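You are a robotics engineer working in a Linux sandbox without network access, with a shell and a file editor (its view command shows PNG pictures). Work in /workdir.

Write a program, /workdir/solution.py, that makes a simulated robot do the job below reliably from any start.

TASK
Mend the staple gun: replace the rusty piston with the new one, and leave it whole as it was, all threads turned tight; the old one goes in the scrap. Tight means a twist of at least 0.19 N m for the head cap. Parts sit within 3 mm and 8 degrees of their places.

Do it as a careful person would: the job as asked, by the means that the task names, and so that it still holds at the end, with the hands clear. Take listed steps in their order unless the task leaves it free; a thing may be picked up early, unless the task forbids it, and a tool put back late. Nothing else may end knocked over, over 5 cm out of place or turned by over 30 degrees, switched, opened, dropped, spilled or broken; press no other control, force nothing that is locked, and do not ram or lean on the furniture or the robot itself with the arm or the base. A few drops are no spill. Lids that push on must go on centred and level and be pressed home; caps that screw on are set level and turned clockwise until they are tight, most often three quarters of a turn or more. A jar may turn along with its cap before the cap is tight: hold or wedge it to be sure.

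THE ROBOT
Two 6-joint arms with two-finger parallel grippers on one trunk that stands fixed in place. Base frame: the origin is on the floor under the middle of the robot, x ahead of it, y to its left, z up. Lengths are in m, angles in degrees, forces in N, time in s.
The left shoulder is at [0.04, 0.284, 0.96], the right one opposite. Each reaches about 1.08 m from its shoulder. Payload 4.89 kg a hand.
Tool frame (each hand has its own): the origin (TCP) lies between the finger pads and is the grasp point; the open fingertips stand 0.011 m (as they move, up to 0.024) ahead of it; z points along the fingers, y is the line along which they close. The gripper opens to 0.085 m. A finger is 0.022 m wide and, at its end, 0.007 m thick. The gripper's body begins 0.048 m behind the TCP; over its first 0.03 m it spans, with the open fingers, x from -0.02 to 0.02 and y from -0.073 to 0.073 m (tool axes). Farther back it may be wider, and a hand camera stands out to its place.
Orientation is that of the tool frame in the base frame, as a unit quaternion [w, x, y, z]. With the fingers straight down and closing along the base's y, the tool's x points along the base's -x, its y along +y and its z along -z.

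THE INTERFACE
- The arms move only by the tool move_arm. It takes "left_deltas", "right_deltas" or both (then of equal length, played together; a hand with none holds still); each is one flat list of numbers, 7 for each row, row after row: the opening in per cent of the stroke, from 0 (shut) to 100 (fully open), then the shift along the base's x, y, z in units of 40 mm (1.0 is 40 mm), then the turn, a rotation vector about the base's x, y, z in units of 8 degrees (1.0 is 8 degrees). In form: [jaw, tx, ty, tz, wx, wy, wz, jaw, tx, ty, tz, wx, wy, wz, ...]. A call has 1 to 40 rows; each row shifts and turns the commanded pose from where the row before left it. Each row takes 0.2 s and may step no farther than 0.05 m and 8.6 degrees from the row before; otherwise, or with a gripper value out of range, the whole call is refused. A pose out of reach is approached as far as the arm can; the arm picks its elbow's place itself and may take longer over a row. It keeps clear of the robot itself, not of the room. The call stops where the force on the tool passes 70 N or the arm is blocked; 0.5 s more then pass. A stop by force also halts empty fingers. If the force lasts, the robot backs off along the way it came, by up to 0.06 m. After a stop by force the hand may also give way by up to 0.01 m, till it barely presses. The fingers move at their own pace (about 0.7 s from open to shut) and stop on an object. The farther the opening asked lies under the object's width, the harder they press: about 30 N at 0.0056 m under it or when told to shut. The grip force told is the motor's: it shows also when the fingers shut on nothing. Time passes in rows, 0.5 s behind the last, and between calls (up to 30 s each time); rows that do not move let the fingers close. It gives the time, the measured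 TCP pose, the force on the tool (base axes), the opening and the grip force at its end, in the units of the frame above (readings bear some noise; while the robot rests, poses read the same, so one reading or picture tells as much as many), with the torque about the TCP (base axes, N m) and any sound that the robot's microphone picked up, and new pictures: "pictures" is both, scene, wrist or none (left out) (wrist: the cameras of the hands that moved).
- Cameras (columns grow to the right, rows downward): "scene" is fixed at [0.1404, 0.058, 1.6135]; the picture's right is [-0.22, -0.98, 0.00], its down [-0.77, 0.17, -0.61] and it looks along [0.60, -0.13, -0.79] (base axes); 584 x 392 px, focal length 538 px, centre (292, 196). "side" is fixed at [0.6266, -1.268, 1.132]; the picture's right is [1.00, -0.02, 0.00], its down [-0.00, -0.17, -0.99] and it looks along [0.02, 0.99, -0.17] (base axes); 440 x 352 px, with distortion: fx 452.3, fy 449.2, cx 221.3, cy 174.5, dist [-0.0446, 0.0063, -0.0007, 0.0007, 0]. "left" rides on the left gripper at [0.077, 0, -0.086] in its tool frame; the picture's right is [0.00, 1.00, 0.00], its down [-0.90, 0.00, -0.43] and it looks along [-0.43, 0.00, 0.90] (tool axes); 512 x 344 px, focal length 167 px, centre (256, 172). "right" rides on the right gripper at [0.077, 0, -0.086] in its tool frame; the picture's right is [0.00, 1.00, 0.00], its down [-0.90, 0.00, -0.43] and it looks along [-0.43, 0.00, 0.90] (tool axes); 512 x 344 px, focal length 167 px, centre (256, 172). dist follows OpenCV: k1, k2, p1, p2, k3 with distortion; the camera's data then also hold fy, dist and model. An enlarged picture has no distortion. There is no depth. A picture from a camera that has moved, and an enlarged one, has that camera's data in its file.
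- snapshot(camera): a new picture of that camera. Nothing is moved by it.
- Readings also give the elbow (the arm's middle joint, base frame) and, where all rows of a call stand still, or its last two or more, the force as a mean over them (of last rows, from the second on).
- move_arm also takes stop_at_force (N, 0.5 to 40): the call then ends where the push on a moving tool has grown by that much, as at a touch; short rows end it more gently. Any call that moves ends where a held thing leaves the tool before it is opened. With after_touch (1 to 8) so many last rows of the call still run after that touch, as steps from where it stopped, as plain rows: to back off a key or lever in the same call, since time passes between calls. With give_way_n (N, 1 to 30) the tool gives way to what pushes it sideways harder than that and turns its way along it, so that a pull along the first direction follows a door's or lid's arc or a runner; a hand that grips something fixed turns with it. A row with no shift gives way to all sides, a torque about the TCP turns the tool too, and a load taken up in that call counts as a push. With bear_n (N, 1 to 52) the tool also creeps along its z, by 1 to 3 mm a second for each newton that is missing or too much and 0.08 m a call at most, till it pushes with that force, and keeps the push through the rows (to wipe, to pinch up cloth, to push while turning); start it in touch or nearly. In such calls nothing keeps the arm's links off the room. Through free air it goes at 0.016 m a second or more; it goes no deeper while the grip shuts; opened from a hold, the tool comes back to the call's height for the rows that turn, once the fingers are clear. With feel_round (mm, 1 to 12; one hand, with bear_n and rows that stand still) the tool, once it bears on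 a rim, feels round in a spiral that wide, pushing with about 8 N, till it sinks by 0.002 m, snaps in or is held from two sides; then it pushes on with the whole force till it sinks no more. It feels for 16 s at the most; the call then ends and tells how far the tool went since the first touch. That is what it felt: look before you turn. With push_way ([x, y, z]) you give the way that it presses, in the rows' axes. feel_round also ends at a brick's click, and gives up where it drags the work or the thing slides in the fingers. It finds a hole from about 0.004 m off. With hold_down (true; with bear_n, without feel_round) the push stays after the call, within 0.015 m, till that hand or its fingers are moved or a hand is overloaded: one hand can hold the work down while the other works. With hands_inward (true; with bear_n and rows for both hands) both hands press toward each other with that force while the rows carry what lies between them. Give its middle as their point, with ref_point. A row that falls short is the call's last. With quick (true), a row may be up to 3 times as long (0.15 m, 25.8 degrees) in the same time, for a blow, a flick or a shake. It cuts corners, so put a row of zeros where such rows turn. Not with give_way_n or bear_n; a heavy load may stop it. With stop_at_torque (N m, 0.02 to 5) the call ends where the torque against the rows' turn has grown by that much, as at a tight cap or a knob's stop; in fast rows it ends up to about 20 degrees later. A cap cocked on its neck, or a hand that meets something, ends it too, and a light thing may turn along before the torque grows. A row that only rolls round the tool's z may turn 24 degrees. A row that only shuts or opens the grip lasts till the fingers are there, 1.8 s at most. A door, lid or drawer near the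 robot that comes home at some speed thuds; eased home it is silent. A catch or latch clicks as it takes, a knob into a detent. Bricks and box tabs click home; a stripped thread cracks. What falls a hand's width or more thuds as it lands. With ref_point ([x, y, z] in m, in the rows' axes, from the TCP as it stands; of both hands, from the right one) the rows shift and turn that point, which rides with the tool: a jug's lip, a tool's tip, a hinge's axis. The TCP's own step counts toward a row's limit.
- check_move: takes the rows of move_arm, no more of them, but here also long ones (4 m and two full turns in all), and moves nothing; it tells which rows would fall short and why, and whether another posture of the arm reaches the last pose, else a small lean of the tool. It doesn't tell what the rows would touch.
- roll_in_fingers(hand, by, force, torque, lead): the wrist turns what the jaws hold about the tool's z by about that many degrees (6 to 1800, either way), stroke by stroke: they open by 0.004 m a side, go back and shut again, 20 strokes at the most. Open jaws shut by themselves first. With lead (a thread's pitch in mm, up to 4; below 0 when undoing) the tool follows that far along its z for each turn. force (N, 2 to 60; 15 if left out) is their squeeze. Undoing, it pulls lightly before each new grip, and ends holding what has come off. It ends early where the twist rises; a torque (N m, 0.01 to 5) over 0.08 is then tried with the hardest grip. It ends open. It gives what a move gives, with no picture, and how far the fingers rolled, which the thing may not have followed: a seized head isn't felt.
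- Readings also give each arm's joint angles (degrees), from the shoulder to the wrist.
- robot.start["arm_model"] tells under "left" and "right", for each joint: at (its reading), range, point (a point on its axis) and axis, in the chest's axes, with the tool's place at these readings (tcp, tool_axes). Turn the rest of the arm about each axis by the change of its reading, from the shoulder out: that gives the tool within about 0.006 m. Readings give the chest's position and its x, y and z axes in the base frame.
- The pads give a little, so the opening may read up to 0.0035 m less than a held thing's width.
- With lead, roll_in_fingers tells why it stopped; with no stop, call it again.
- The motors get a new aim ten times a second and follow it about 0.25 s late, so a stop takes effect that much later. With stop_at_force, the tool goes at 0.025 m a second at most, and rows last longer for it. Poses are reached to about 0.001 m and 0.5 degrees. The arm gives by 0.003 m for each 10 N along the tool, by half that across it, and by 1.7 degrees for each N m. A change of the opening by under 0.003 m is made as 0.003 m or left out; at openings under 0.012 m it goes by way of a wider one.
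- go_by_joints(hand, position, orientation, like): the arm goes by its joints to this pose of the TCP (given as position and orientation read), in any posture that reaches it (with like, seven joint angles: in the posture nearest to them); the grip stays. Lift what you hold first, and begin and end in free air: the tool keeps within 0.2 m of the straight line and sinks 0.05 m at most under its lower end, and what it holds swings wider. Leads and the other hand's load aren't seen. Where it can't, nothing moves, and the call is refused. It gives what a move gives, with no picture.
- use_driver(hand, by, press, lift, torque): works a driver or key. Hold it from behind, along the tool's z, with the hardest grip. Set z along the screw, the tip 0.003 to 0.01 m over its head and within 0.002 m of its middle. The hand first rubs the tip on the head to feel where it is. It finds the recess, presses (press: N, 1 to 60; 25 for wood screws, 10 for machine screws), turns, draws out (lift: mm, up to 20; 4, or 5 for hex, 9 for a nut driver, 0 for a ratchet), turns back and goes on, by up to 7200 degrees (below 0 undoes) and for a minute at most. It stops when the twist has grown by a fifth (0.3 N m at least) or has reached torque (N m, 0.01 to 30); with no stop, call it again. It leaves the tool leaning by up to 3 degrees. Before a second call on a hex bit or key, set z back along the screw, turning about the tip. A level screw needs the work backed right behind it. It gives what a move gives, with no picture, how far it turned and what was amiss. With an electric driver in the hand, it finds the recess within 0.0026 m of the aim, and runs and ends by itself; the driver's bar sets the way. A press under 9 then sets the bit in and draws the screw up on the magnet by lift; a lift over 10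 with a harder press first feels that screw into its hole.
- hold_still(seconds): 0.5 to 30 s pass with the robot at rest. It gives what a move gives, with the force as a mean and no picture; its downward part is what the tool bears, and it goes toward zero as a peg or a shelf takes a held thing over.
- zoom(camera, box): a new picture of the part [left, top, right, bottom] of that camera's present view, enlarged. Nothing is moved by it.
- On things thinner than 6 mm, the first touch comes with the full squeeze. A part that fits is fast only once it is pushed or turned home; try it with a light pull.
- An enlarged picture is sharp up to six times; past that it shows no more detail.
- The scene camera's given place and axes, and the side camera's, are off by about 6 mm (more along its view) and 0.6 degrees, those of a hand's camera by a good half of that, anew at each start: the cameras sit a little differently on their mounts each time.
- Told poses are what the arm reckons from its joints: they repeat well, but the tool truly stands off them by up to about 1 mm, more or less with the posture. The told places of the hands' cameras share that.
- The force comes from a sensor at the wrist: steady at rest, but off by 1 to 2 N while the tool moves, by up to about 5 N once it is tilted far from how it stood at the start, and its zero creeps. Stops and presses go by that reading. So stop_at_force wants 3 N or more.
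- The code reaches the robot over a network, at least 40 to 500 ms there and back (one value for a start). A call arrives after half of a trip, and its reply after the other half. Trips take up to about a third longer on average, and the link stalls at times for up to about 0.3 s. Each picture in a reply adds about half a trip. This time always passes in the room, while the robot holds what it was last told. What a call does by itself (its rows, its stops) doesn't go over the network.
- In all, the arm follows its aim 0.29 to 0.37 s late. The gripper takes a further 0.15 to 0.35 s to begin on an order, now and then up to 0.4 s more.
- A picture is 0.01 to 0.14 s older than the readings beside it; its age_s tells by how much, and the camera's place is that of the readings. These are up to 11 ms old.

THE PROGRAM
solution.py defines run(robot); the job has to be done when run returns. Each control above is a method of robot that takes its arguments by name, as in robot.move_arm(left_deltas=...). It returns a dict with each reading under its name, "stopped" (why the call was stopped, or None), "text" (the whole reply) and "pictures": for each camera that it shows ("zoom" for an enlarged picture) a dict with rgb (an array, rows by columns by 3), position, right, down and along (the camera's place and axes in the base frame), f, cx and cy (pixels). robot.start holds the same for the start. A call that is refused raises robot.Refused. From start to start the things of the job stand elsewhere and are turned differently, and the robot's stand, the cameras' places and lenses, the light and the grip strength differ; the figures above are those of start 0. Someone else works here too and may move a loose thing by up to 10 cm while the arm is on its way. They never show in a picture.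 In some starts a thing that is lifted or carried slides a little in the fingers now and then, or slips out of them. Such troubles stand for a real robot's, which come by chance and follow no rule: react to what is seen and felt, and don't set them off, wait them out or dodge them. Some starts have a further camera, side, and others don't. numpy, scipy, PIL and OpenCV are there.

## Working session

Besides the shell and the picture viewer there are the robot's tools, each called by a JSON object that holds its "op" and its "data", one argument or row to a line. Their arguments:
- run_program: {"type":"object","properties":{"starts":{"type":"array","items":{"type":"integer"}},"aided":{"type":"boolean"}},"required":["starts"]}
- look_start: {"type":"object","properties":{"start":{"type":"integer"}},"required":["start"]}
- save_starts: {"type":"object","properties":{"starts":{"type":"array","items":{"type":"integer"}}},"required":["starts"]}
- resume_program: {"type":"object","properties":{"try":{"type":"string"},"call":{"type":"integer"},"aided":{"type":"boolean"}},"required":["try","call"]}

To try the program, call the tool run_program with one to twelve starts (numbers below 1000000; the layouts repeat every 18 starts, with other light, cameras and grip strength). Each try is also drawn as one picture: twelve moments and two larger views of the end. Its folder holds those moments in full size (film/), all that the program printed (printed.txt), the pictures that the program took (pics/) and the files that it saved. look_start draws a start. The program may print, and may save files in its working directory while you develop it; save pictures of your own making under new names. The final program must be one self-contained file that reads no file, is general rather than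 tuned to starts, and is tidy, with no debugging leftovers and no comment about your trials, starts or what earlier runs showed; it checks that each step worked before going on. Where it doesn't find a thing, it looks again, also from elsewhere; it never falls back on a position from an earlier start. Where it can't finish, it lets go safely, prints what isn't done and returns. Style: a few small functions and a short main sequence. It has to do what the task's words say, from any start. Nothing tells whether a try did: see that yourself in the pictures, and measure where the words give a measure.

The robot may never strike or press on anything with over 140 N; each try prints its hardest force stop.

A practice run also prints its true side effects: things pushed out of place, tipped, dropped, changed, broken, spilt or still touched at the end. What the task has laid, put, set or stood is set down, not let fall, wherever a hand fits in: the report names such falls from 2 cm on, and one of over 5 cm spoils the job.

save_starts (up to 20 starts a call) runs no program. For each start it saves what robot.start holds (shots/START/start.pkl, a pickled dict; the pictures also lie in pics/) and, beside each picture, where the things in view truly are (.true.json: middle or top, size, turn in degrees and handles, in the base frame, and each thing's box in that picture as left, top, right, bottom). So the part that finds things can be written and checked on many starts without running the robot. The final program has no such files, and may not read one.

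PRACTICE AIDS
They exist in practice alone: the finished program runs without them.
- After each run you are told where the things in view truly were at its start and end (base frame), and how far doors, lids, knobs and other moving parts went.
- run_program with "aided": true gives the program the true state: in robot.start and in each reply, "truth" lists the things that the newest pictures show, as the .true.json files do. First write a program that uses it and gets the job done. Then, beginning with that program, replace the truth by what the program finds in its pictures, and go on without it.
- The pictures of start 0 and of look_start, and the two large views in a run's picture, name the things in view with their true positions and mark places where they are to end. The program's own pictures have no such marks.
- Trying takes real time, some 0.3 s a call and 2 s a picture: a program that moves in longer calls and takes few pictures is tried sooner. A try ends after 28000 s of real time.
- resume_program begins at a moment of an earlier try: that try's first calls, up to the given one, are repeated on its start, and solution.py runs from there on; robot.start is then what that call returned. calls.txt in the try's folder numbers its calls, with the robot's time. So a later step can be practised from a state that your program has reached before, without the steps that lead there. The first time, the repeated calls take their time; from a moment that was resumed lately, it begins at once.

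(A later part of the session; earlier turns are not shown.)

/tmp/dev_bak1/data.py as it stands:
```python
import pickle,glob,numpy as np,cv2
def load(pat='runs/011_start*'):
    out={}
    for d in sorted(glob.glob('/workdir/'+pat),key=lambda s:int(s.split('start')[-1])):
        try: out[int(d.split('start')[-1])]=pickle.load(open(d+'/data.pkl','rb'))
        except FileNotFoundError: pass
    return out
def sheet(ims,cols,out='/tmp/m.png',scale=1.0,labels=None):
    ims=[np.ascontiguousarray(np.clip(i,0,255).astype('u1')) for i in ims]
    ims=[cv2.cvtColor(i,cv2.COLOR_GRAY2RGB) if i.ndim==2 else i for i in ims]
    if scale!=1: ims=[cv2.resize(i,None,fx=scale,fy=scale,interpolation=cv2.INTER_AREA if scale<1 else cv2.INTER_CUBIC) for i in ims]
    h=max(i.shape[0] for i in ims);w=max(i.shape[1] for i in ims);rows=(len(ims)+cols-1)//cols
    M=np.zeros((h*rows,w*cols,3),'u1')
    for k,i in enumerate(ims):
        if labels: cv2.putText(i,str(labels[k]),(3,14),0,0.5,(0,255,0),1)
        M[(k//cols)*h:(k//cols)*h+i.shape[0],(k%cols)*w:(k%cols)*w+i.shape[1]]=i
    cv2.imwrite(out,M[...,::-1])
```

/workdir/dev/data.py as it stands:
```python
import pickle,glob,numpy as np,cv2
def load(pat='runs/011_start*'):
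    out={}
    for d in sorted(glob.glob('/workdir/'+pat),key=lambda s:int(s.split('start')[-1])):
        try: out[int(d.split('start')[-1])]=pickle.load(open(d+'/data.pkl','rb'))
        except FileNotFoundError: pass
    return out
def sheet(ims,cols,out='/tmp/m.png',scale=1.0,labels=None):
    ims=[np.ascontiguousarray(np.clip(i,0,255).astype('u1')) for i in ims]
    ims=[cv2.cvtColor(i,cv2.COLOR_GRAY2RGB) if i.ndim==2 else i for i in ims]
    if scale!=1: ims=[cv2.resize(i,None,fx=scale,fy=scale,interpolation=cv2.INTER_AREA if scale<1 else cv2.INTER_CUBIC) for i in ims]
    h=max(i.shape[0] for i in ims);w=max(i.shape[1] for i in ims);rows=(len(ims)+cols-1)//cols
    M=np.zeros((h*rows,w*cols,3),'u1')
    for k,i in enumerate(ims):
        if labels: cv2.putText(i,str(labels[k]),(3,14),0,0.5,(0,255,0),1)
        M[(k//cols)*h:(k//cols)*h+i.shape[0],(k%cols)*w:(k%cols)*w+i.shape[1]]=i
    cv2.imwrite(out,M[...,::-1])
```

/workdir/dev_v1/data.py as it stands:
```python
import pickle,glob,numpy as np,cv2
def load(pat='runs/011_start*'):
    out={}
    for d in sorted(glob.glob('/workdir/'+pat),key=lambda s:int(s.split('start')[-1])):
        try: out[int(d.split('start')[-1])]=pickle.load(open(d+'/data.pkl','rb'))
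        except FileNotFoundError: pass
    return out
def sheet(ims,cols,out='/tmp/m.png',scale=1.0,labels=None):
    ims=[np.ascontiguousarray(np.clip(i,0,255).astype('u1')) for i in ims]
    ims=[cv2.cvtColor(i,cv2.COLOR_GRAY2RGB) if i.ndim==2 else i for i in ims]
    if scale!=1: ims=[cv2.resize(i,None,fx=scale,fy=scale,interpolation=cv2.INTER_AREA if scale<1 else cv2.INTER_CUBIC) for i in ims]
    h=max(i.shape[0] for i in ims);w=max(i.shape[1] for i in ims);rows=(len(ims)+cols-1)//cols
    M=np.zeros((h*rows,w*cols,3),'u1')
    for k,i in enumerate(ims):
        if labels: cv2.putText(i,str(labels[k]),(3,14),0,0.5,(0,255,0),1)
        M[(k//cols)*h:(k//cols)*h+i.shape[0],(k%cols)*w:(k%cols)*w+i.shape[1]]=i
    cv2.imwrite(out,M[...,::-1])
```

```bash
cd /workdir && sed -n 421,830p dev/job.py
```

```text
# ---------------------------------------------------------------- choosing grips and places

def bare_spots(bench, radius, count=30):
    """Places on the table near the gun with nothing round them, and how little each is liked."""
    gun, step = bench.things["gun"], 0.005
    spots = place(gun) + square(0.45, step).reshape(181, 181, 3)
    bare = np.max([view.sample(view.map("table"), spots) for view in bench.views], 0) > 0.5
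    clear = step * ndimage.distance_transform_edt(np.pad(ndimage.median_filter(bare, 2), 1))[1:-1, 1:-1]
    spots = spots[::4, ::4].reshape(-1, 3)
    free = np.minimum(clear[::4, ::4].ravel() + 0.01, gaps(spots, bench.things))
    costs = 0.1 * apart(frame(spots), gun) - 0.4 * np.minimum(free, radius + 0.06) + (free < radius + 0.01)
    best = np.argsort(costs)[:count]
    return spots[best], costs[best] - costs.min()


def places_for(bench, name):
    """Where the part may be put away, best first: a kind of place, its poses and their costs."""
    rests = [shifted(resting(*rest), -0.029 * X * ("piston" in name)) for rest in PARTS[name].rests]
    next_arm = bench.arm
    if name == "new piston":
        yield "holder", bench.holder_seat() @ TURNS, 0.0
    if name == "rusty piston":
        floor = bench.pose("tray") @ frame(lattice(ticks(0.03, 0.01), ticks(0.02, 0.005), 0.004))
        poses = combined(floor, TURNS, rests[0] @ ROLLS)
        margins, next_arm = bench.tray_margin(poses), min(bench.arms, key=lambda arm: apart(frame(arm.base), floor[0]))
        yield "tray", poses[margins > 0.005], -np.minimum(margins[margins > 0.005], 0.016)
    spots, costs = bare_spots(bench, 0.05 if "piston" in name else 0.03)
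    for rest in rests:
        poses = combined(frame(spots), TURNS) @ rest
        later = headroom(next_arm, poses @ grip_on(name, 0.55 * tilt(rest)), bench.without(name), PARTS[name].opening)
        yield "table", poses, np.repeat(costs, len(TURNS)) - np.minimum(later, 0.04) + (later < LEAST_ROOM)


def best_end(bench, arm, name, poses, grip, costs=0.0):
    """The merit of holding the part with this grip at the best of the poses, and that pose."""
    tools = poses @ grip
    camera_under, sideways, lean = (tools[:, 2, 0] < 0) & (tilt(poses) > 45), abs(tools[:, 2, 1]), 1 + tools[:, 2, 2]
    usable = (tilt(tools) < 66) & (sideways < 0.3)
    if not usable.any():
        return -np.inf, None
    costs = (costs + 0.02 * lean + 0.06 * sideways + 0.004 * camera_under)[usable]
    merit, index = best_of(arm, tools[usable], headroom(arm, tools[usable], bench.without(name), PARTS[name].opening), costs)
    return merit, poses[usable][index]


def ways_to_take(bench, name):
    """Each arm and grip that can take the part, with its merit and the part's pose in that grip."""
    pose = bench.pose(name)
    poses = side(pose, place(pose) + UP)[0] @ ROLLS if 45 < tilt(pose) < 170 else pose @ TURNS
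    for grips in grips_on(name):
        ways = [(*best_end(bench, arm, name, poses, grip, 0.03 * (arm is not bench.arm)), arm, grip)
                for arm in bench.arms for grip in grips]
        if ways := [way for way in ways if way[0] > -np.inf]:
            break
    return ways


Plan = namedtuple("Plan", "merit arm source grip kind target is_final")


def suits(kind, grip, is_calibrated):
    """Whether the grip lets the camera check the part as closely as the kind of place needs."""
    by_head = abs(grip[2, 1]) < 0.5 and grip[2, 3] < 0
    return kind == "table" or by_head and (kind == "tray" or is_calibrated and grip[0, 0] > -0.3 or grip[2, 2] > 0.95)


def plan(bench, name, ways):
    """The best place to which one of the ways of holding the part can bring it."""
    for rank, (kind, targets, costs) in enumerate(places_for(bench, name)):
        plans = []
        for merit, source, arm, grip in ways:
            if suits(kind, grip, arm is bench.arm):
                later, target = best_end(bench, arm, name, targets, grip, costs)
                plans += [Plan(merit + later, arm, source, grip, kind, target, rank == 0)] * bool(later > -np.inf)
        if plans:
            return max(plans, key=lambda entry: entry.merit)
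    raise Trouble(f"there is no room to move the {name}")


# ---------------------------------------------------------------- taking and putting

def close_on(arm, name):
    arm.set_jaw(PARTS[name].squeeze)
    if not PARTS[name].squeeze + 0.001 < arm.width < (0.014 if "piston" in name else 2 * PARTS[name].radius) + 0.004:
        raise Trouble(f"the fingers did not close on the {name}")


def take(bench, arm, name, source, grip):
    """Go over the part, make sure of its place, and close the fingers on it."""
    make_way_for(bench, arm)
    arm.set_jaw(PARTS[name].opening)
    travel(arm, shifted(source @ grip, 0.035 * UP), bench.things)
    if arm is bench.arm and unit(place(arm.camera(arm.pose)) - place(source))[2] > 0.6:
        source = confirm_part(arm, name, source)
        arm.glide(shifted(source @ grip, 0.03 * UP))
    tool = source @ grip
    if arm.touches(tool, step=0.004, force=6):
        if place(arm.pose)[2] > place(tool)[2] + 0.002:
            raise Trouble(f"the fingers met something beside the {name}")
        arm.glide(shifted(arm.aim, 0.001 * UP))
    close_on(arm, name)
    source = shifted(source, tool[:3, 1] * (tool[:3, 1] @ (place(arm.pose) - place(tool))))
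    del bench.things[name]
    arm.held = Held(name, inv(source) @ arm.pose, arm.width)


def take_from_above(bench, name, spin=0.0):
    """Take an upright part from above; a piston with the flat of its blade towards the camera."""
    arm, pose, grip = bench.arm, bench.pose(name), grip_on(name)
    if "piston" in name:
        poses, grip = pose @ TURNS[::12], grip @ TURNS[6]
    else:
        poses = pose @ TURNS
    merit, source = best_end(bench, arm, name, poses, grip, 1e-4 * abs(arm.spin(poses @ grip) - spin))
    if merit == -np.inf:
        raise Trouble(f"there is no room to take the {name} from above")
    take(bench, arm, name, source, grip)


def let_go(bench, arm, pose):
    name, arm.held = arm.held.name, None
    bench.things[name] = pose
    arm.set_jaw(PARTS[name].opening)
    arm.glide(shifted(arm.aim, 0.035 * UP))


def set_down(bench, arm, target, height=0.018):
    """Lower the held part from the height till it rests, and let it go."""
    name, tool = arm.held.name, target @ arm.held.grip
    travel(arm, shifted(tool, height * UP), bench.things)
    if not arm.touches(shifted(tool, -0.008 * UP), step=0.001):
        raise Trouble(f"the {name} met nothing to rest on")
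    let_go(bench, arm, shifted(target, (place(arm.pose) - place(tool)) * [1, 1, 0]))


def scrap(bench, arm, target):
    """Lay the rusty piston into the tray, and see that it lies there."""
    name, tray = arm.held.name, bench.pose("tray")
    travel(arm, shifted(target @ arm.held.grip, 0.045 * UP), bench.things)
    if apart(confirm(arm, "tray", TRAY, tray, 0.14, 0.024), tray) > 0.015:
        raise Trouble("the tray is not where it was expected")
    if arm is bench.arm:
        check_grip(arm)
    set_down(bench, arm, target, 0.035)
    bench.things[name] = confirm_part(arm, name, bench.things[name], 0.024)
    bench.scrapped = bench.in_tray(name)
    if not bench.scrapped:
        raise Trouble(f"the {name} does not lie in the tray")


def feel_in(arm, tool, height, radius):
    """Feel down from the height to the tool's pose, and where a rim is met, round about; gives the height left."""
    for offset in np.r_[circle(0, 0, 1), circle(radius, 0, 6)]:
        arm.glide(shifted(tool, offset + (height + 0.003) * UP))
        if not arm.touches(shifted(tool, offset - 0.006 * UP), step=0.002):
            raise Trouble(f"the {arm.held.name} met nothing to rest on")
        height = place(arm.pose)[2] - place(tool)[2]
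        if height < 0.002:
            break
    return height


def centre_blade(arm, seat):
    """Turn the piston to one side of its slot, where it slips in the fingers, and back to the middle."""
    paths = [swivelled(seat, way * np.array([2 * SLOT_PLAY, SLOT_PLAY])) @ inv(seat) @ arm.aim for way in (-1, 1)]
    for pose in min(paths, key=lambda path: abs(arm.spin(path[0]))):
        arm.follow(arm.line(arm.aim, pose, roll=3))


def insert(bench, seat, in_holder=False):
    """Put the held part into the seat; where it stays blocked, measure again, search wider and turn it a little."""
    arm, name = bench.arm, bench.arm.held.name
    entry, in_slot = PARTS[name].entry, "piston" in name and not in_holder
    for radius, swing in ((0.0013, 0), (0.0022, 0), (0.0013, 1), (0.0013, -1)):
        travel(arm, shifted(seat @ arm.held.grip, (entry + 0.012) * UP), bench.things)
        check_grip(arm)
        if in_holder:
            bench.things["holder"] = confirm(arm, "holder", HOLE, bench.pose("holder"), 0.04)
            seat, radius = frame(place(bench.holder_seat()), seat[:3, :3]), 3 * radius
        if in_slot:
            if abs(arm.held.grip[1, 0]) < 0.6:
                raise Trouble("the blade stands askew in the fingers")
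            seats = swivelled(seat, np.array([0, 180]))
            seat = seats[abs(arm.spin(seats @ arm.held.grip)).argmin()]
        tool = swivelled(seat, swing * SLOT_PLAY * in_slot) @ arm.held.grip
        arm.glide(shifted(tool, (entry + 0.008) * UP))
        if feel_in(arm, tool, entry, radius) < 0.005:
            if in_slot:
                centre_blade(arm, seat)
            return let_go(bench, arm, seat)
        arm.glide(shifted(arm.aim, (place(tool)[2] + entry - place(arm.aim)[2]) * UP))
    raise Trouble(f"the {name} does not go in")


def deliver(bench, chosen):
    if chosen.kind == "holder":
        insert(bench, chosen.target, in_holder=True)
    elif chosen.kind == "tray":
        scrap(bench, chosen.arm, chosen.target)
    else:
        set_down(bench, chosen.arm, chosen.target)


def put_held_away(bench, arm):
    deliver(bench, plan(bench, arm.held.name, [(0.0, None, arm, arm.held.grip)]))


def make_room_round(bench, name):
    """Move the nearest part that is in the way of the fingers aside."""
    near = [other for other in PARTS if other != name and bench.is_at(other, bench.pose(name), 0.1)]
    for other in sorted(near, key=lambda other: apart(bench.pose(other), bench.pose(name))):
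        if not bench.in_gun(other) and ways_to_take(bench, other):
            return put_away(bench, other)


def put_away(bench, name):
    """Bring the part to the best of its places, by way of the others where no one grip will do."""
    for _ in range(4):
        if not (ways := ways_to_take(bench, name)):
            make_room_round(bench, name)
        chosen = plan(bench, name, ways or ways_to_take(bench, name))
        take(bench, chosen.arm, name, chosen.source, chosen.grip)
        deliver(bench, chosen)
        if chosen.is_final:
            return
    raise Trouble(f"the {name} cannot be brought to its place")


# ---------------------------------------------------------------- the cap's thread

def stroke(arm, point, spin, roll=20, **options):
    """Turn the tool to the spin about the upright line through the point, following the thread."""
    rise = PITCH * (arm.spin(arm.aim) - spin) / 360 * UP
    return arm.follow(arm.line(arm.aim, arm.pose_at(point + rise, spin), roll=roll), **options)


def grip_cap_anew(arm, point, spin):
    arm.set_jaw(PARTS["cap"].opening)
    arm.glide(arm.pose_at(point, spin))
    close_on(arm, "cap")


def take_cap_off(bench):
    """Turn the cap back till it can be lifted, and set it aside."""
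    arm = bench.arm
    take_from_above(bench, "cap", 150)
    held, arm.held = arm.held, None
    bench.things["cap"] = arm.pose @ inv(held.grip)
    for _ in range(9):
        point = np.r_[place(bench.seat("cap"))[:2], place(arm.pose)[2]]
        if not arm.touches(shifted(arm.aim, 0.005 * UP), step=0.0005, force=5):
            del bench.things["cap"]
            arm.held = held
            return put_held_away(bench, arm)
        grip_cap_anew(arm, point, 150)
        if not stroke(arm, point, -150):
            raise Trouble("the cap does not turn")
    raise Trouble("the cap does not come off")


def tighten_cap(bench):
    """Screw the cap down till the twist is enough, and feel that it is as low as it was."""
    arm, seat = bench.arm, bench.seat("cap")
    take_from_above(bench, "cap", -150)
    held, arm.held = arm.held, None
    bench.things["cap"] = arm.pose @ inv(held.grip)
    for _ in range(8):
        if not stroke(arm, np.r_[place(seat)[:2], place(arm.aim)[2]], 150, roll=15, bear_n=5, stop_at_torque=0.1):
            break
        arm.aim = shifted(arm.aim, (place(arm.pose) - place(arm.aim)) * UP)
        grip_cap_anew(arm, np.r_[place(seat)[:2], place(arm.pose)[2]], -150)
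    for _ in range(20):
        if arm.twist > 0.27:
            break
        if arm.spin(arm.aim) > 165:
            grip_cap_anew(arm, place(arm.aim), 120)
        stroke(arm, place(arm.aim), arm.spin(arm.aim) + 3)
    tight, arm.held = arm.twist > 0.27, held
    let_go(bench, arm, seat)
    if not tight or abs(height_by_touch(bench, place(seat) + 0.025 * UP) - 0.025 - place(seat)[2]) > 0.0015:
        raise Trouble("the cap is not screwed down tight")


# ---------------------------------------------------------------- the job

def fit(bench, name):
    """Stand the part up if need be, put it into the gun from above, and see that it sits there."""
    arm, seat = bench.arm, shifted(bench.seat(name), CAP_UNSCREWED * UP * (name == "cap"))
    pose = bench.pose(name)
    if tilt(pose) > 10 or best_end(bench, arm, name, pose @ TURNS, grip_on(name))[0] == -np.inf:
        put_away(bench, name)
    take_from_above(bench, name)
    seats = swivelled(seat, np.array([0, 180]) if "piston" in name else ALL_ROUND)
    insert(bench, seats[abs(arm.spin(seats @ arm.held.grip) - arm.spin(arm.aim) / 2).argmin()])
    if apart(confirm_part(arm, name, bench.things[name]), seat) > 0.003:
        raise Trouble(f"the {name} does not sit right")


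def check_spring(bench):
    arm, seat = bench.arm, bench.seat("spring")
    travel(arm, arm.pose_at(place(seat) + 0.045 * UP, arm.spin(arm.aim)), bench.things)
    if apart(confirm_part(arm, "spring", seat), seat) > 0.003:
        raise Trouble("the spring does not sit right")


def take_apart(bench):
    if bench.in_gun("cap"):
        take_cap_off(bench)
    if bench.in_gun("rusty piston"):
        if bench.in_gun("valve"):
            put_away(bench, "valve")
        put_away(bench, "rusty piston")


def put_together(bench):
    for name in ("new piston", "valve"):
        if not bench.is_at(name, bench.seat(name)):
            fit(bench, name)
    if "spring" in bench.things:
        fit(bench, "spring")
        del bench.things["spring"]
    check_spring(bench)
    fit(bench, "cap")
    tighten_cap(bench)
    bench.closed = True


def mend(bench):
    """Do what is still to be done."""
    if not bench.closed:
        if not (bench.in_gun("new piston") or bench.is_at("new piston", bench.holder_seat(), 0.01)):
            put_away(bench, "new piston")
        take_apart(bench)
        put_together(bench)
    if not bench.scrapped:
        put_away(bench, "rusty piston")


def back_off(bench):
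    """Lift both hands clear of the things, and open those that hold nothing."""
    for arm in bench.arms:
        arm.aim = arm.pose
        if not arm.held:
            arm.set_jaw(min(STROKE, max(arm.jaw, arm.width + 0.012)))
        if place(arm.pose)[2] < TABLE + 0.3:
            lifts = shifted(arm.aim, lattice(0, 0, [0.1, 0.075, 0.05, 0.035]))
            if arm.touches(lifts[(slack(arm, lifts) > 0).argmax()], step=0.005, force=15):
                raise Trouble(f"the {arm.name} hand is caught")
            arm.aim = arm.pose
        if not arm.held:
            arm.set_jaw(STROKE)


def free_hands(bench):
    for arm in bench.arms:
        if arm.held:
            make_way_for(bench, arm)
            put_held_away(bench, arm)


def survey(bench):
    take_stock(bench, None if bench.first_views else get_ready(bench))


def lower_and_let_go(bench):
    """Put what a hand still holds straight down on whatever is under it."""
    for arm in bench.arms:
        if arm.held:
            arm.touches(shifted(arm.aim, (TABLE - place(arm.aim)[2]) * UP), step=0.004)
            let_go(bench, arm, arm.pose @ inv(arm.held.grip))


def withdraw(bench):
    back_off(bench)
    for arm in bench.arms:
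        park(bench, arm)


def give_up(bench):
    attempt(bench, back_off, free_hands)
    attempt(bench, lower_and_let_go)
    undone = [] if bench.scrapped else ["the rusty piston is not in the scrap"]
    undone += [f"the {name} is not in the gun" for name in ("new piston", "valve", "cap") if not bench.in_gun(name)]
    undone += [] if bench.closed else ["the cap is not screwed tight"]
    print("Not done:", "; ".join(undone))


def attempt(bench, *steps):
    """Take the steps in turn; gives what went wrong, or None."""
    try:
        for step in steps:
            step(bench)
    except (Trouble, bench.robot.Refused) as trouble:
        print("Trouble:", trouble)
        return str(trouble)


def run(robot):
    bench, troubles = Bench(robot), []
    while trouble := attempt(bench, back_off, survey, free_hands, mend):
        troubles.append(trouble)
        if troubles.count(trouble) > 4 or len(troubles) > 14:
            give_up(bench)
            break
    attempt(bench, withdraw)
```

```bash
cd /workdir && cat dev/faults.py; sed -n 1,144p dev/dbg.py
```

```text
def faults_for(folder, start):
    k = int(folder.split("start")[-1])
    if not 1000 <= k < 5000:
        return {}
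    rng = np.random.default_rng(k)
    kinds = [("new piston", 1), ("cap", 1), ("valve", 1), ("rusty piston", 1), ("new piston", 2), ("valve", 2), ("cap", 2)]
    faults = {kinds[k % 7]: round(rng.uniform(0.02, 0.9), 2)}
    say("faults", faults)
    return faults


# ---- development wrapper
import pickle, time, traceback, os
_notes = []
_state = {"n": 0, "truth": {}, "pics": [], "carry": {}, "troubles": []}
_log = open("log.txt", "w")
np.set_printoptions(suppress=True, precision=4, linewidth=200)
FAULTS = {}
exec(open("/workdir/dev/faults.py").read())


def say(*a):
    print(f"#{_state['n']}", *a, file=_log, flush=True)


class Proxy:
    def __init__(self, robot):
        self._robot, self.start, self.Refused = robot, robot.start, robot.Refused

    def __getattr__(self, name):
        def call(**k):
            r = inject(self._robot, k) if name == "move_arm" else None
            r = r or getattr(self._robot, name)(**k)
            _state["n"] += 1
            if "zoom" in r.get("pictures", {}):
                _state["pics"].append(r["pictures"]["zoom"])
            if name == "move_arm":
                a = "left" if "left_deltas" in k else "right"
                extra = [l.replace("the force on the tool changed by as much as was asked; the commanded pose now lies on the row's line, as far along as the tool got", "touch")[:90] for l in r["text"].split("\n") if not l.startswith(("left", "right", "time", "chest"))]
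                rows = k[a + "_deltas"]
                print(f"  {_state['n']} t{r['time']:.0f} {a[0]} n{len(rows) // 7} j{rows[0]:.0f}", *(f"{x[-6:]}={v}" for x, v in k.items() if "deltas" not in x),
                      np.array(r[a + "_position"]), "F", np.array(r[a + "_wrist_force"]), "Mz", r[a + "_moment"][2], "w", r[a + "_gripper_width"],
                      "g", r[a + "_grasp_force"], *extra, file=_log, flush=True)
            for t in r.get("truth", []) or []:
                old = _state["truth"].get(t["name"])
                _state["truth"][t["name"]] = t
                if "centre" in t and (not old or old["centre"] != t["centre"]):
                    a = min(("left", "right"), key=lambda a: np.linalg.norm(np.subtract(r.get(a + "_position", [9, 9, 9]), t["centre"])))
                    rel = ""
                    if a + "_position" in r and np.linalg.norm(np.subtract(r[a + "_position"], t["centre"])) < 0.09:
                        w, x, y, z = r[a + "_orientation"]
                        rel = np.round(Rotation.from_quat([x, y, z, w]).inv().apply(np.subtract(t["centre"], r[a + "_position"])) * 1000, 1)
                    print("     truth", t["name"], t["centre"], t["yaw"], t["tilt"], rel, file=_log)
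            return r
        return call


def inject(robot, k):
    """Open the fingers for a moment on the n-th long move with a part in hand."""
    bench = _state.get("bench")
    a = "left" if "left_deltas" in k else "right"
    arm = [x for x in bench.arms if x.name == a][0]
    rows = np.reshape(k[a + "_deltas"], (-1, 7))
    way = np.cumsum(np.linalg.norm(rows[:, 1:4], axis=1)) * 0.04
    if not arm.held or len(k) > 1 or way[-1] < 0.1:
        return None
    n = _state["carry"][arm.held.name] = _state["carry"].get(arm.held.name, 0) + 1
    fault = _state["faults"].get((arm.held.name, n))
    if fault is None:
        return None
    cut = min(len(rows), 1 + int(np.searchsorted(way, fault * way[-1])))
    last = rows[cut:cut + 2] * 0.3 if cut + 2 <= len(rows) else np.zeros((2, 7))
    last[:, 0] = min(100, 100 * (arm.held.width + 0.015) / STROKE)
    robot.move_arm(**{a + "_deltas": np.r_[rows[:cut], last].ravel().tolist()})
    r = robot.move_arm(**{a + "_deltas": [rows[0, 0], 0, 0, 0, 0, 0, 0] * 2})
    say("INJECTED", arm.held.name)
    r["stopped"] = "injected"
    return r


def wrap(name, show):
    inner = globals()[name]

    def outer(*a, **k):
        first, _state["fits"] = len(_state["pics"]), []
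        result = None
        try:
            result = inner(*a, **k)
            return result
        finally:
            bench = _state["bench"]
            tag, pose = show(result, *a)
            fits = _state["fits"]
            say(name, tag, "" if pose is None else f"{place(pose)} tilt {tilt(pose):.1f}", "scores", np.round([f[1] for f in fits][-6:], 2))
            _notes.append(dict(tag=f"{name} {tag}", pose=pose, fits=fits[-6:], pictures=_state["pics"][first:], tool=bench.arm.pose, mount=bench.arm.mount,
                               tint=bench.arm.tint, things=dict(bench.things), truth=dict(_state["truth"]), n=_state["n"], args=[x for x in a if isinstance(x, np.ndarray)]))
    globals()[name] = outer


_refine = refine


def refine(*a, **k):
    r = _refine(*a, **k)
    _state.setdefault("fits", []).append((*r, a[2]))
    return r


wrap("confirm", lambda r, arm, name, *a: (name, r))
wrap("find_near", lambda r, bench, name, guess: (f"{name} {r}", bench.things[name] if r else guess))
wrap("check_grip", lambda r, arm: (arm.held.name, arm.pose @ inv(arm.held.grip)))
wrap("overview", lambda r, *a: ("", None))
wrap("calibrate", lambda r, bench: ("", bench.things["gun"]))
_plan = plan


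def plan(bench, name, ways):
    t = time.process_time()
    p = _plan(bench, name, ways)
    say("plan", name, p.arm.name, p.kind, place(p.target), "tilt %.0f lean %.0f merit %.3f ways %d cpu %.0f" % (tilt(p.target), 180 - tilt(p.grip), p.merit, len(ways), time.process_time() - t))
    return p


_run, _init, _print = run, Bench.__init__, print


def _keep(self, robot):
    _init(self, robot)
    _state["bench"] = self


Bench.__init__ = _keep


def print(*a, **k):
    if "file" not in k:
        _print(f"#{_state['n']} !!!", *a, file=_log, flush=True)
        if _state.get("bench"):
            _notes.append(dict(tag="trouble", things=dict(_state["bench"].things), n=_state["n"], pictures=[], truth=dict(_state["truth"])))
        _state["troubles"].append(f"{_state['n']} " + " ".join(map(str, a))[9:60])
    else:
        _print(*a, **k)


def run(robot):
    t = time.process_time()
    _state["faults"] = faults_for(os.getcwd(), robot.start)
    try:
        _run(Proxy(robot))
    except Exception:
        print(traceback.format_exc(), file=_log, flush=True); _print('CRASH', traceback.format_exc().splitlines()[-1][:150])
    _print("; ".join(_state["troubles"])[:260])
    pickle.dump(_notes, open("notes.pkl", "wb"))
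```

```bash
cd /workdir && ./mk && ls runs | tail -3
```

```text
036_start1016
036_start14
036_start204
```

{"op": "run_program", "data": {
  "starts": [1013,1015,1016,1017,1018,1019,1020,1021,1022,1023],
  "aided": true
}}

```text
start 1013: the program ran to its end; ended at 654 s after 284 calls; force stops 0; side effects: none; picture: runs/037_start1013/film.png
truly, at the start (base frame, m): new piston middle [0.454, 0.097, 0.75], turned 42.0 degrees; head cap middle [0.649, -0.001, 0.907], turned -45.0 degrees; scrap top [0.867, -0.255, 0.744], turned -43.0 degrees; piston holder middle [0.484, 0.128, 0.779], turned -15.0 degrees
truly, at the end (base frame, m): new piston middle [0.649, -0.001, 0.855], turned -46.0 degrees; head valve middle [0.626, 0.055, 0.753], turned -158.0 degrees; valve spring middle [0.559, 0.248, 0.748], turned -161.0 degrees; head cap middle [0.499, 0.01, 0.765], turned 17.0 degrees; rusty piston middle [0.863, -0.23, 0.754], turned -168.0 degrees; scrap top [0.867, -0.255, 0.744], turned -43.0 degrees
136 the valve slipped out of the fingers; 178 there is no room to move the valve; 206 there is no room to move the valve; 231 there is no room to move the valve; 256 there is no room to move the valve; 281 there is no room to move the valve; 281  the valve is

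start 1015: the program ran to its end; ended at 447 s after 226 calls; force stops 0; side effects: none; picture: runs/037_start1015/film.png
truly, at the start (base frame, m): new piston middle [0.508, 0.193, 0.75], turned -20.0 degrees; head cap middle [0.408, 0.19, 0.907], turned -90.0 degrees; scrap top [0.419, -0.198, 0.744], turned -65.0 degrees
truly, at the end (base frame, m): new piston middle [0.408, 0.191, 0.855], turned 89.0 degrees; head cap middle [0.408, 0.19, 0.907], turned 54.0 degrees; rusty piston middle [0.432, -0.197, 0.754], turned -143.0 degrees; scrap top [0.419, -0.198, 0.744], turned -65.0 degrees; brown swatch middle [0.373, -0.58, 0.756], turned -90.0 degrees
44 the new piston slipped out of the fingers

start 1016: the program ran to its end; ended at 501 s after 244 calls; force stops 0; side effects: none; picture: runs/037_start1016/film.png
truly, at the start (base frame, m): new piston middle [0.719, -0.133, 0.75], turned 165.0 degrees; head cap middle [0.72, -0.001, 0.907], turned -45.0 degrees; scrap top [0.89, -0.257, 0.744], turned -68.0 degrees; piston holder middle [0.53, 0.075, 0.779], turned -73.0 degrees
truly, at the end (base frame, m): new piston middle [0.72, -0.001, 0.855], turned 135.0 degrees; head cap middle [0.72, -0.001, 0.907], turned 76.0 degrees; rusty piston middle [0.893, -0.238, 0.754], turned -20.0 degrees; scrap top [0.89, -0.257, 0.744], turned -68.0 degrees
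91 the cap slipped out of the fingers

start 1017: the program ran to its end; ended at 449 s after 217 calls; force stops 0; side effects: none; picture: runs/037_start1017/film.png
truly, at the start (base frame, m): new piston middle [0.384, -0.182, 0.75], turned 146.0 degrees; head cap middle [0.458, -0.41, 0.907], turned -90.0 degrees; scrap top [0.48, -0.796, 0.744], turned -62.0 degrees; leaflet middle [0.639, -0.42, 0.873], turned -88.0 degrees; piston holder middle [0.481, -0.308, 0.779], turned -98.0 degrees
truly, at the end (base frame, m): new piston middle [0.458, -0.41, 0.855], turned -90.0 degrees; head cap middle [0.458, -0.41, 0.907], turned -127.0 degrees; rusty piston middle [0.466, -0.792, 0.754], turned -117.0 degrees; scrap top [0.48, -0.796, 0.744], turned -62.0 degrees
91 the valve slipped out of the fingers

start 1018: the program ran to its end; ended at 549 s after 242 calls; force stops 0; side effects: none; picture: runs/037_start1018/film.png
truly, at the start (base frame, m): new piston middle [0.473, -0.209, 0.75], turned -102.0 degrees; head cap middle [0.508, -0.36, 0.907], turned -90.0 degrees; scrap top [0.457, -0.696, 0.744], turned -66.0 degrees; piston holder middle [0.412, -0.282, 0.779], turned -77.0 degrees
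truly, at the end (base frame, m): new piston middle [0.508, -0.36, 0.855], turned -91.0 degrees; head cap middle [0.508, -0.36, 0.907], turned 50.0 degrees; rusty piston middle [0.464, -0.68, 0.754], turned 25.0 degrees; scrap top [0.457, -0.696, 0.744], turned -66.0 degrees
100 the rusty piston slipped out of the fingers

start 1019: the program ran to its end; ended at 486 s after 278 calls; force stops 0; side effects: none; picture: runs/037_start1019/film.png
truly, at the start (base frame, m): new piston middle [0.573, -0.128, 0.75], turned 89.0 degrees; head cap middle [0.558, -0.31, 0.907], turned -90.0 degrees; scrap top [0.533, -0.663, 0.744], turned -120.0 degrees; piston holder middle [0.466, -0.222, 0.779], turned -121.0 degrees
truly, at the end (base frame, m): new piston middle [0.558, -0.31, 0.855], turned 90.0 degrees; head cap middle [0.558, -0.31, 0.907], turned 54.0 degrees; rusty piston middle [0.536, -0.67, 0.754], turned 160.0 degrees; scrap top [0.533, -0.663, 0.744], turned -120.0 degrees
47 the leaflet is not to be seen; 74 the holder is not to be seen; 165 the new piston slipped out of the fingers

start 1020: the program ran to its end; ended at 729 s after 353 calls; force stops 0; side effects: none; picture: runs/037_start1020/film.png
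truly, at the start (base frame, m): new piston middle [0.595, -0.083, 0.75], turned 81.0 degrees; head cap middle [0.684, -0.037, 0.907], turned -45.0 degrees; scrap top [0.952, -0.319, 0.744], turned -48.0 degrees; piston holder middle [0.589, 0.075, 0.779], turned -24.0 degrees
truly, at the end (base frame, m): new piston middle [0.684, -0.037, 0.855], turned -46.0 degrees; head cap middle [0.684, -0.037, 0.907], turned -6.0 degrees; rusty piston middle [0.966, -0.319, 0.753], turned -69.0 degrees; scrap top [0.952, -0.319, 0.744], turned -48.0 degrees
137 the valve slipped out of the fingers; 179 there is no room to move the valve; 226 the valve is not where it was expected

start 1021: the program ran to its end; ended at 571 s after 273 calls; force stops 0; side effects: none; picture: runs/037_start1021/film.png
truly, at the start (base frame, m): new piston middle [0.687, 0.124, 0.753], turned 90.0 degrees; head cap middle [0.649, 0.069, 0.907], turned -45.0 degrees; scrap top [0.839, -0.17, 0.744], turned -49.0 degrees; piston holder middle [0.566, 0.25, 0.779], turned -39.0 degrees; leaflet middle [0.909, 0.255, 0.873], turned -44.0 degrees
truly, at the end (base frame, m): new piston middle [0.649, 0.069, 0.855], turned 134.0 degrees; head cap middle [0.649, 0.069, 0.907], turned -173.0 degrees; rusty piston middle [0.824, -0.172, 0.754], turned -138.0 degrees; scrap top [0.839, -0.17, 0.744], turned -49.0 degrees
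186 the cap slipped out of the fingers

start 1022: the program ran to its end; ended at 517 s after 247 calls; force stops 0; side effects: none; picture: runs/037_start1022/film.png
truly, at the start (base frame, m): new piston middle [0.754, 0.11, 0.75], turned 71.0 degrees; head cap middle [0.72, -0.001, 0.907], turned -45.0 degrees; scrap top [0.952, -0.26, 0.744], turned -48.0 degrees; piston holder middle [0.597, 0.047, 0.779], turned -65.0 degrees
truly, at the end (base frame, m): new piston middle [0.72, -0.001, 0.855], turned 134.0 degrees; head cap middle [0.72, -0.001, 0.907], turned 87.0 degrees; rusty piston middle [0.965, -0.256, 0.754], turned 62.0 degrees; scrap top [0.952, -0.26, 0.744], turned -48.0 degrees
44 the new piston slipped out of the fingers

start 1023: the program ran to its end; ended at 713 s after 347 calls; force stops 0; side effects: none; picture: runs/037_start1023/film.png
truly, at the start (base frame, m): new piston middle [0.5, 0.078, 0.75], turned 69.0 degrees; head cap middle [0.649, -0.001, 0.907], turned -45.0 degrees; scrap top [0.91, -0.157, 0.744], turned -54.0 degrees; piston holder middle [0.504, 0.12, 0.779], turned -7.0 degrees
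truly, at the end (base frame, m): new piston middle [0.649, -0.002, 0.855], turned -45.0 degrees; head valve middle [0.648, -0.003, 0.903], turned -46.0 degrees; valve spring middle [0.663, -0.195, 0.748], turned -118.0 degrees; head cap middle [0.627, 0.157, 0.765], turned -54.0 degrees; rusty piston middle [0.913, -0.141, 0.754], turned -173.0 degrees; scrap top [0.91, -0.157, 0.744], turned -54.0 degrees
89 the cap slipped out of the fingers; 252 the right arm fell short; 270 there is no room to move the spring; 287 there is no room to move the spring; 304 there is no room to move the spring; 321 there is no room to move the spring; 338 there is no room to mov
```

```bash
cd /workdir && cat dev/off.py; grep '^#' runs/037_start1019/log.txt | head -24 | cut -c1-170; echo; grep '^#' runs/037_start1023/log.txt | sed -n '12,70p' | cut -c1-170
```

```text
import sys,time; sys.path.insert(0,'/workdir/dev')
from data import *
exec(open('/workdir/dev/final.py').read())
np.set_printoptions(suppress=True,precision=4,linewidth=160)
def draw(view,pts,col=(255,0,255),im=None,r=1):
    im=(np.exp(view.log)-8).clip(0,255).astype('u1').copy() if im is None else im
    for u,v in view.project(np.asarray(pts).reshape(-1,3)):
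        if abs(u)<5000 and abs(v)<5000: cv2.circle(im,(int(round(u*16)),int(round(v*16))),int(r*16),col,-1,cv2.LINE_AA,4)
    return im
def rgb(view): return (np.exp(view.log)-8).clip(0,255).astype('u1').copy()
def draw_shape(view,shape,pose,im=None,r=0.7):
    im=rgb(view) if im is None else im
    for kind,w,pts,aspect in shape:
        t,share=aspect(pose,place(view.camera))
        if share>0.3: draw(view,carry(t,pts.reshape(-1,3)),(255,0,255) if w>0 else (0,255,255),im,r)
    return im
def notes(*runs,tag=''):
    out=[]
    for r in runs:
        for d in sorted(glob.glob(f'/workdir/runs/{r}'),key=lambda s:(s.split('_start')[0],int(s.split('start')[-1]))):
            try: N=pickle.load(open(d+'/notes.pkl','rb'))
            except Exception: continue
            for n in N:
                if n['tag'].startswith(tag): n['run']=d.split('/')[-1].replace('_start',':');out.append(n)
    return out
def views(n): return [View(p,n['mount'],n['tint']) for p in n['pictures']]
def crop(view,im,pt,h=100,k=2):
    u,v=view.project(np.asarray(pt)[None])[0]
    return cv2.warpAffine(im,np.array([[k,0,k*(h-u)],[0,k,k*(h-v)]],float),(2*h*k,2*h*k),flags=cv2.INTER_CUBIC)
class Fake:
    def __init__(s,k=0): s.start=pickle.load(open(f'/workdir/shots/{k}/start.pkl','rb'))
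def bench_of(run,n=None):
    N=notes(run); ov=[x for x in N if x['tag'].startswith('overview')][0]
    x=[x for x in N if 'mount' in x and (n is None or x['n']<=n)][-1]
    b=Bench(Fake()); b.things.update(x["things"]); b.centre=place(b.things['gun'])
    b.arms.sort(key=lambda arm: np.linalg.norm(arm.base - b.centre))
    b.arm.mount,b.arm.tint,b.arm.pose,b.arm.aim=x['mount'],x['tint'],x['tool'],x['tool']
    b.views=b.first_views=[View(p,x['mount'],x['tint']) for p in ov['pictures'][::2]]
    return b
#0 faults {('new piston', 2): 0.21}
#13 overview   scores []
#29 calibrate  [ 0.5574 -0.3089  0.7398] tilt 180.0 scores [0.76 0.69 0.68 0.7  0.77]
#38 overview   scores []
#47 overview   scores []
#47 !!! Trouble: the leaflet is not to be seen
#56 overview   scores []
#65 overview   scores []
#74 overview   scores []
#74 !!! Trouble: the holder is not to be seen
#83 overview   scores []
#87 find_near cap True [ 0.5573 -0.3088  0.9068] tilt 0.0 scores [0.79 0.8  0.8 ]
#91 find_near new piston True [ 0.6008 -0.1278  0.7537] tilt 83.0 scores [0.94 0.93 0.94]
#91 plan new piston right holder [ 0.4633 -0.2196  0.8218] tilt 0 lean 38 merit 0.031 ways 42 cpu 0
#94 confirm new piston [ 0.6015 -0.1276  0.7537] tilt 83.0 scores [0.92]
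#99 check_grip new piston [ 0.4625 -0.2198  0.9192] tilt 1.4 scores [1.27 0.92 0.87 1.   1.27]
#100 confirm holder [ 0.4646 -0.2217  0.7398] tilt 180.0 scores [0.98]
#109 confirm cap [ 0.5575 -0.3094  0.9068] tilt 0.0 scores [0.85]
#133 plan cap right table [ 0.6874 -0.3789  0.7648] tilt 0 lean 0 merit 0.067 ways 1 cpu 0
#137 plan valve right table [ 0.6874 -0.2389  0.7498] tilt 0 lean 0 merit 0.084 ways 28 cpu 5
#140 confirm valve [ 0.5576 -0.309   0.8998] tilt 0.0 scores [0.9]
#147 plan rusty piston right tray [ 0.5516 -0.6443  0.7577] tilt 83 lean 66 merit 0.016 ways 28 cpu 5
#153 confirm tray [ 0.5328 -0.6632  0.7398] tilt 180.0 scores [0.84]
#154 check_grip rusty piston [ 0.5513 -0.6438  0.8027] tilt 83.3 scores [1.4  1.47 1.67 1.67 1.72]

#64 confirm cap [ 0.6489 -0.0014  0.9074] tilt 0.0 scores [0.79]
#88 plan cap right table [0.619  0.1285 0.7654] tilt 0 lean 0 merit 0.066 ways 1 cpu 0
#88 INJECTED cap
#89 !!! Trouble: the cap slipped out of the fingers
#101 overview   scores []
#105 find_near cap False [ 0.649  -0.0015  0.9074] tilt 0.0 scores [0.23 0.33 0.38]
#109 find_near cap True [0.6271 0.1573 0.7654] tilt 180.0 scores [0.55 0.55 0.41 0.41 0.91 0.91]
#113 find_near valve True [ 0.6489 -0.0014  0.9004] tilt 0.0 scores [0.88 0.89 0.89]
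#117 find_near spring False [ 0.6489 -0.0014  0.9184] tilt 0.0 scores [0.32 0.32 0.36]
#121 find_near spring True [0.6142 0.0966 0.7484] tilt 0.0 scores [0.89 0.89 0.31 0.31]
#125 find_near new piston True [0.5041 0.1198 0.8224] tilt 0.0 scores [0.81 0.81 0.82]
#125 plan valve right table [ 0.519  -0.0115  0.7504] tilt 0 lean 0 merit 0.081 ways 30 cpu 4
#128 confirm valve [ 0.6489 -0.0016  0.9004] tilt 0.0 scores [0.88]
#135 plan rusty piston right tray [ 0.9152 -0.1696  0.7583] tilt 83 lean 45 merit 0.015 ways 30 cpu 5
#141 confirm tray [ 0.91   -0.1607  0.7404] tilt 180.0 scores [0.85]
#142 check_grip rusty piston [ 0.9153 -0.1697  0.8029] tilt 80.2 scores [1.29 1.13 1.09 1.03 1.34]
#147 confirm rusty piston [ 0.9152 -0.1697  0.7583] tilt 83.0 scores [0.88]
#149 confirm new piston [0.5037 0.1199 0.8224] tilt 0.0 scores [0.85]
#154 check_grip new piston [ 0.6487 -0.002   0.9822] tilt 0.2 scores [1.29 1.32 0.22]
#168 confirm new piston [ 0.6483 -0.001   0.8844] tilt 0.0 scores [0.87]
#171 confirm valve [ 0.5193 -0.0111  0.7504] tilt 0.0 scores [0.89]
#176 check_grip valve [ 0.6494 -0.0017  0.9319] tilt 0.4 scores [0.86]
#182 confirm valve [ 0.6492 -0.001   0.9004] tilt 0.0 scores [0.86]
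#185 confirm spring [0.6138 0.0963 0.7484] tilt 0.0 scores [0.89]
#190 check_grip spring [ 0.6483 -0.0033  0.9507] tilt 15.0 scores [0.74]
#208 check_grip spring [ 0.65   -0.0019  0.9356] tilt 15.3 scores [0.79]
#226 check_grip spring [ 0.6479 -0.0011  0.942 ] tilt 11.9 scores [0.88]
#252 !!! Trouble: the right arm fell short
#262 overview   scores []
#266 find_near cap True [0.6271 0.1573 0.7654] tilt 180.0 scores [0.54 0.54 0.41 0.41 0.89 0.89]
#270 find_near valve True [ 0.6477 -0.0029  0.9004] tilt 0.0 scores [0.9 0.9 0.9]
#270 !!! Trouble: there is no room to move the spring
#279 overview   scores []
#283 find_near cap True [0.6269 0.1573 0.7654] tilt 180.0 scores [0.56 0.56 0.44 0.44 0.91 0.91]
#287 find_near valve True [ 0.6478 -0.0029  0.9004] tilt 0.0 scores [0.9 0.9 0.9]
#287 !!! Trouble: there is no room to move the spring
#296 overview   scores []
#300 find_near cap True [0.627  0.1573 0.7654] tilt 180.0 scores [0.56 0.56 0.41 0.41 0.91 0.91]
#304 find_near valve True [ 0.6477 -0.0029  0.9004] tilt 0.0 scores [0.91 0.91 0.91]
#304 !!! Trouble: there is no room to move the spring
#313 overview   scores []
#317 find_near cap True [0.6271 0.1571 0.7654] tilt 180.0 scores [0.56 0.56 0.41 0.41 0.91 0.91]
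#321 find_near valve True [ 0.6477 -0.0028  0.9004] tilt 0.0 scores [0.9  0.9  0.91]
#321 !!! Trouble: there is no room to move the spring
#330 overview   scores []
#334 find_near cap True [0.6272 0.1572 0.7654] tilt 180.0 scores [0.53 0.53 0.41 0.41 0.9  0.9 ]
#338 find_near valve True [ 0.6476 -0.0029  0.9004] tilt 0.0 scores [0.91 0.91 0.91]
#338 !!! Trouble: there is no room to move the spring
#338 !!! Trouble: there is no room to move the spring
#342 !!! Not done: the cap is not in the gun; the cap is not screwed tight
```

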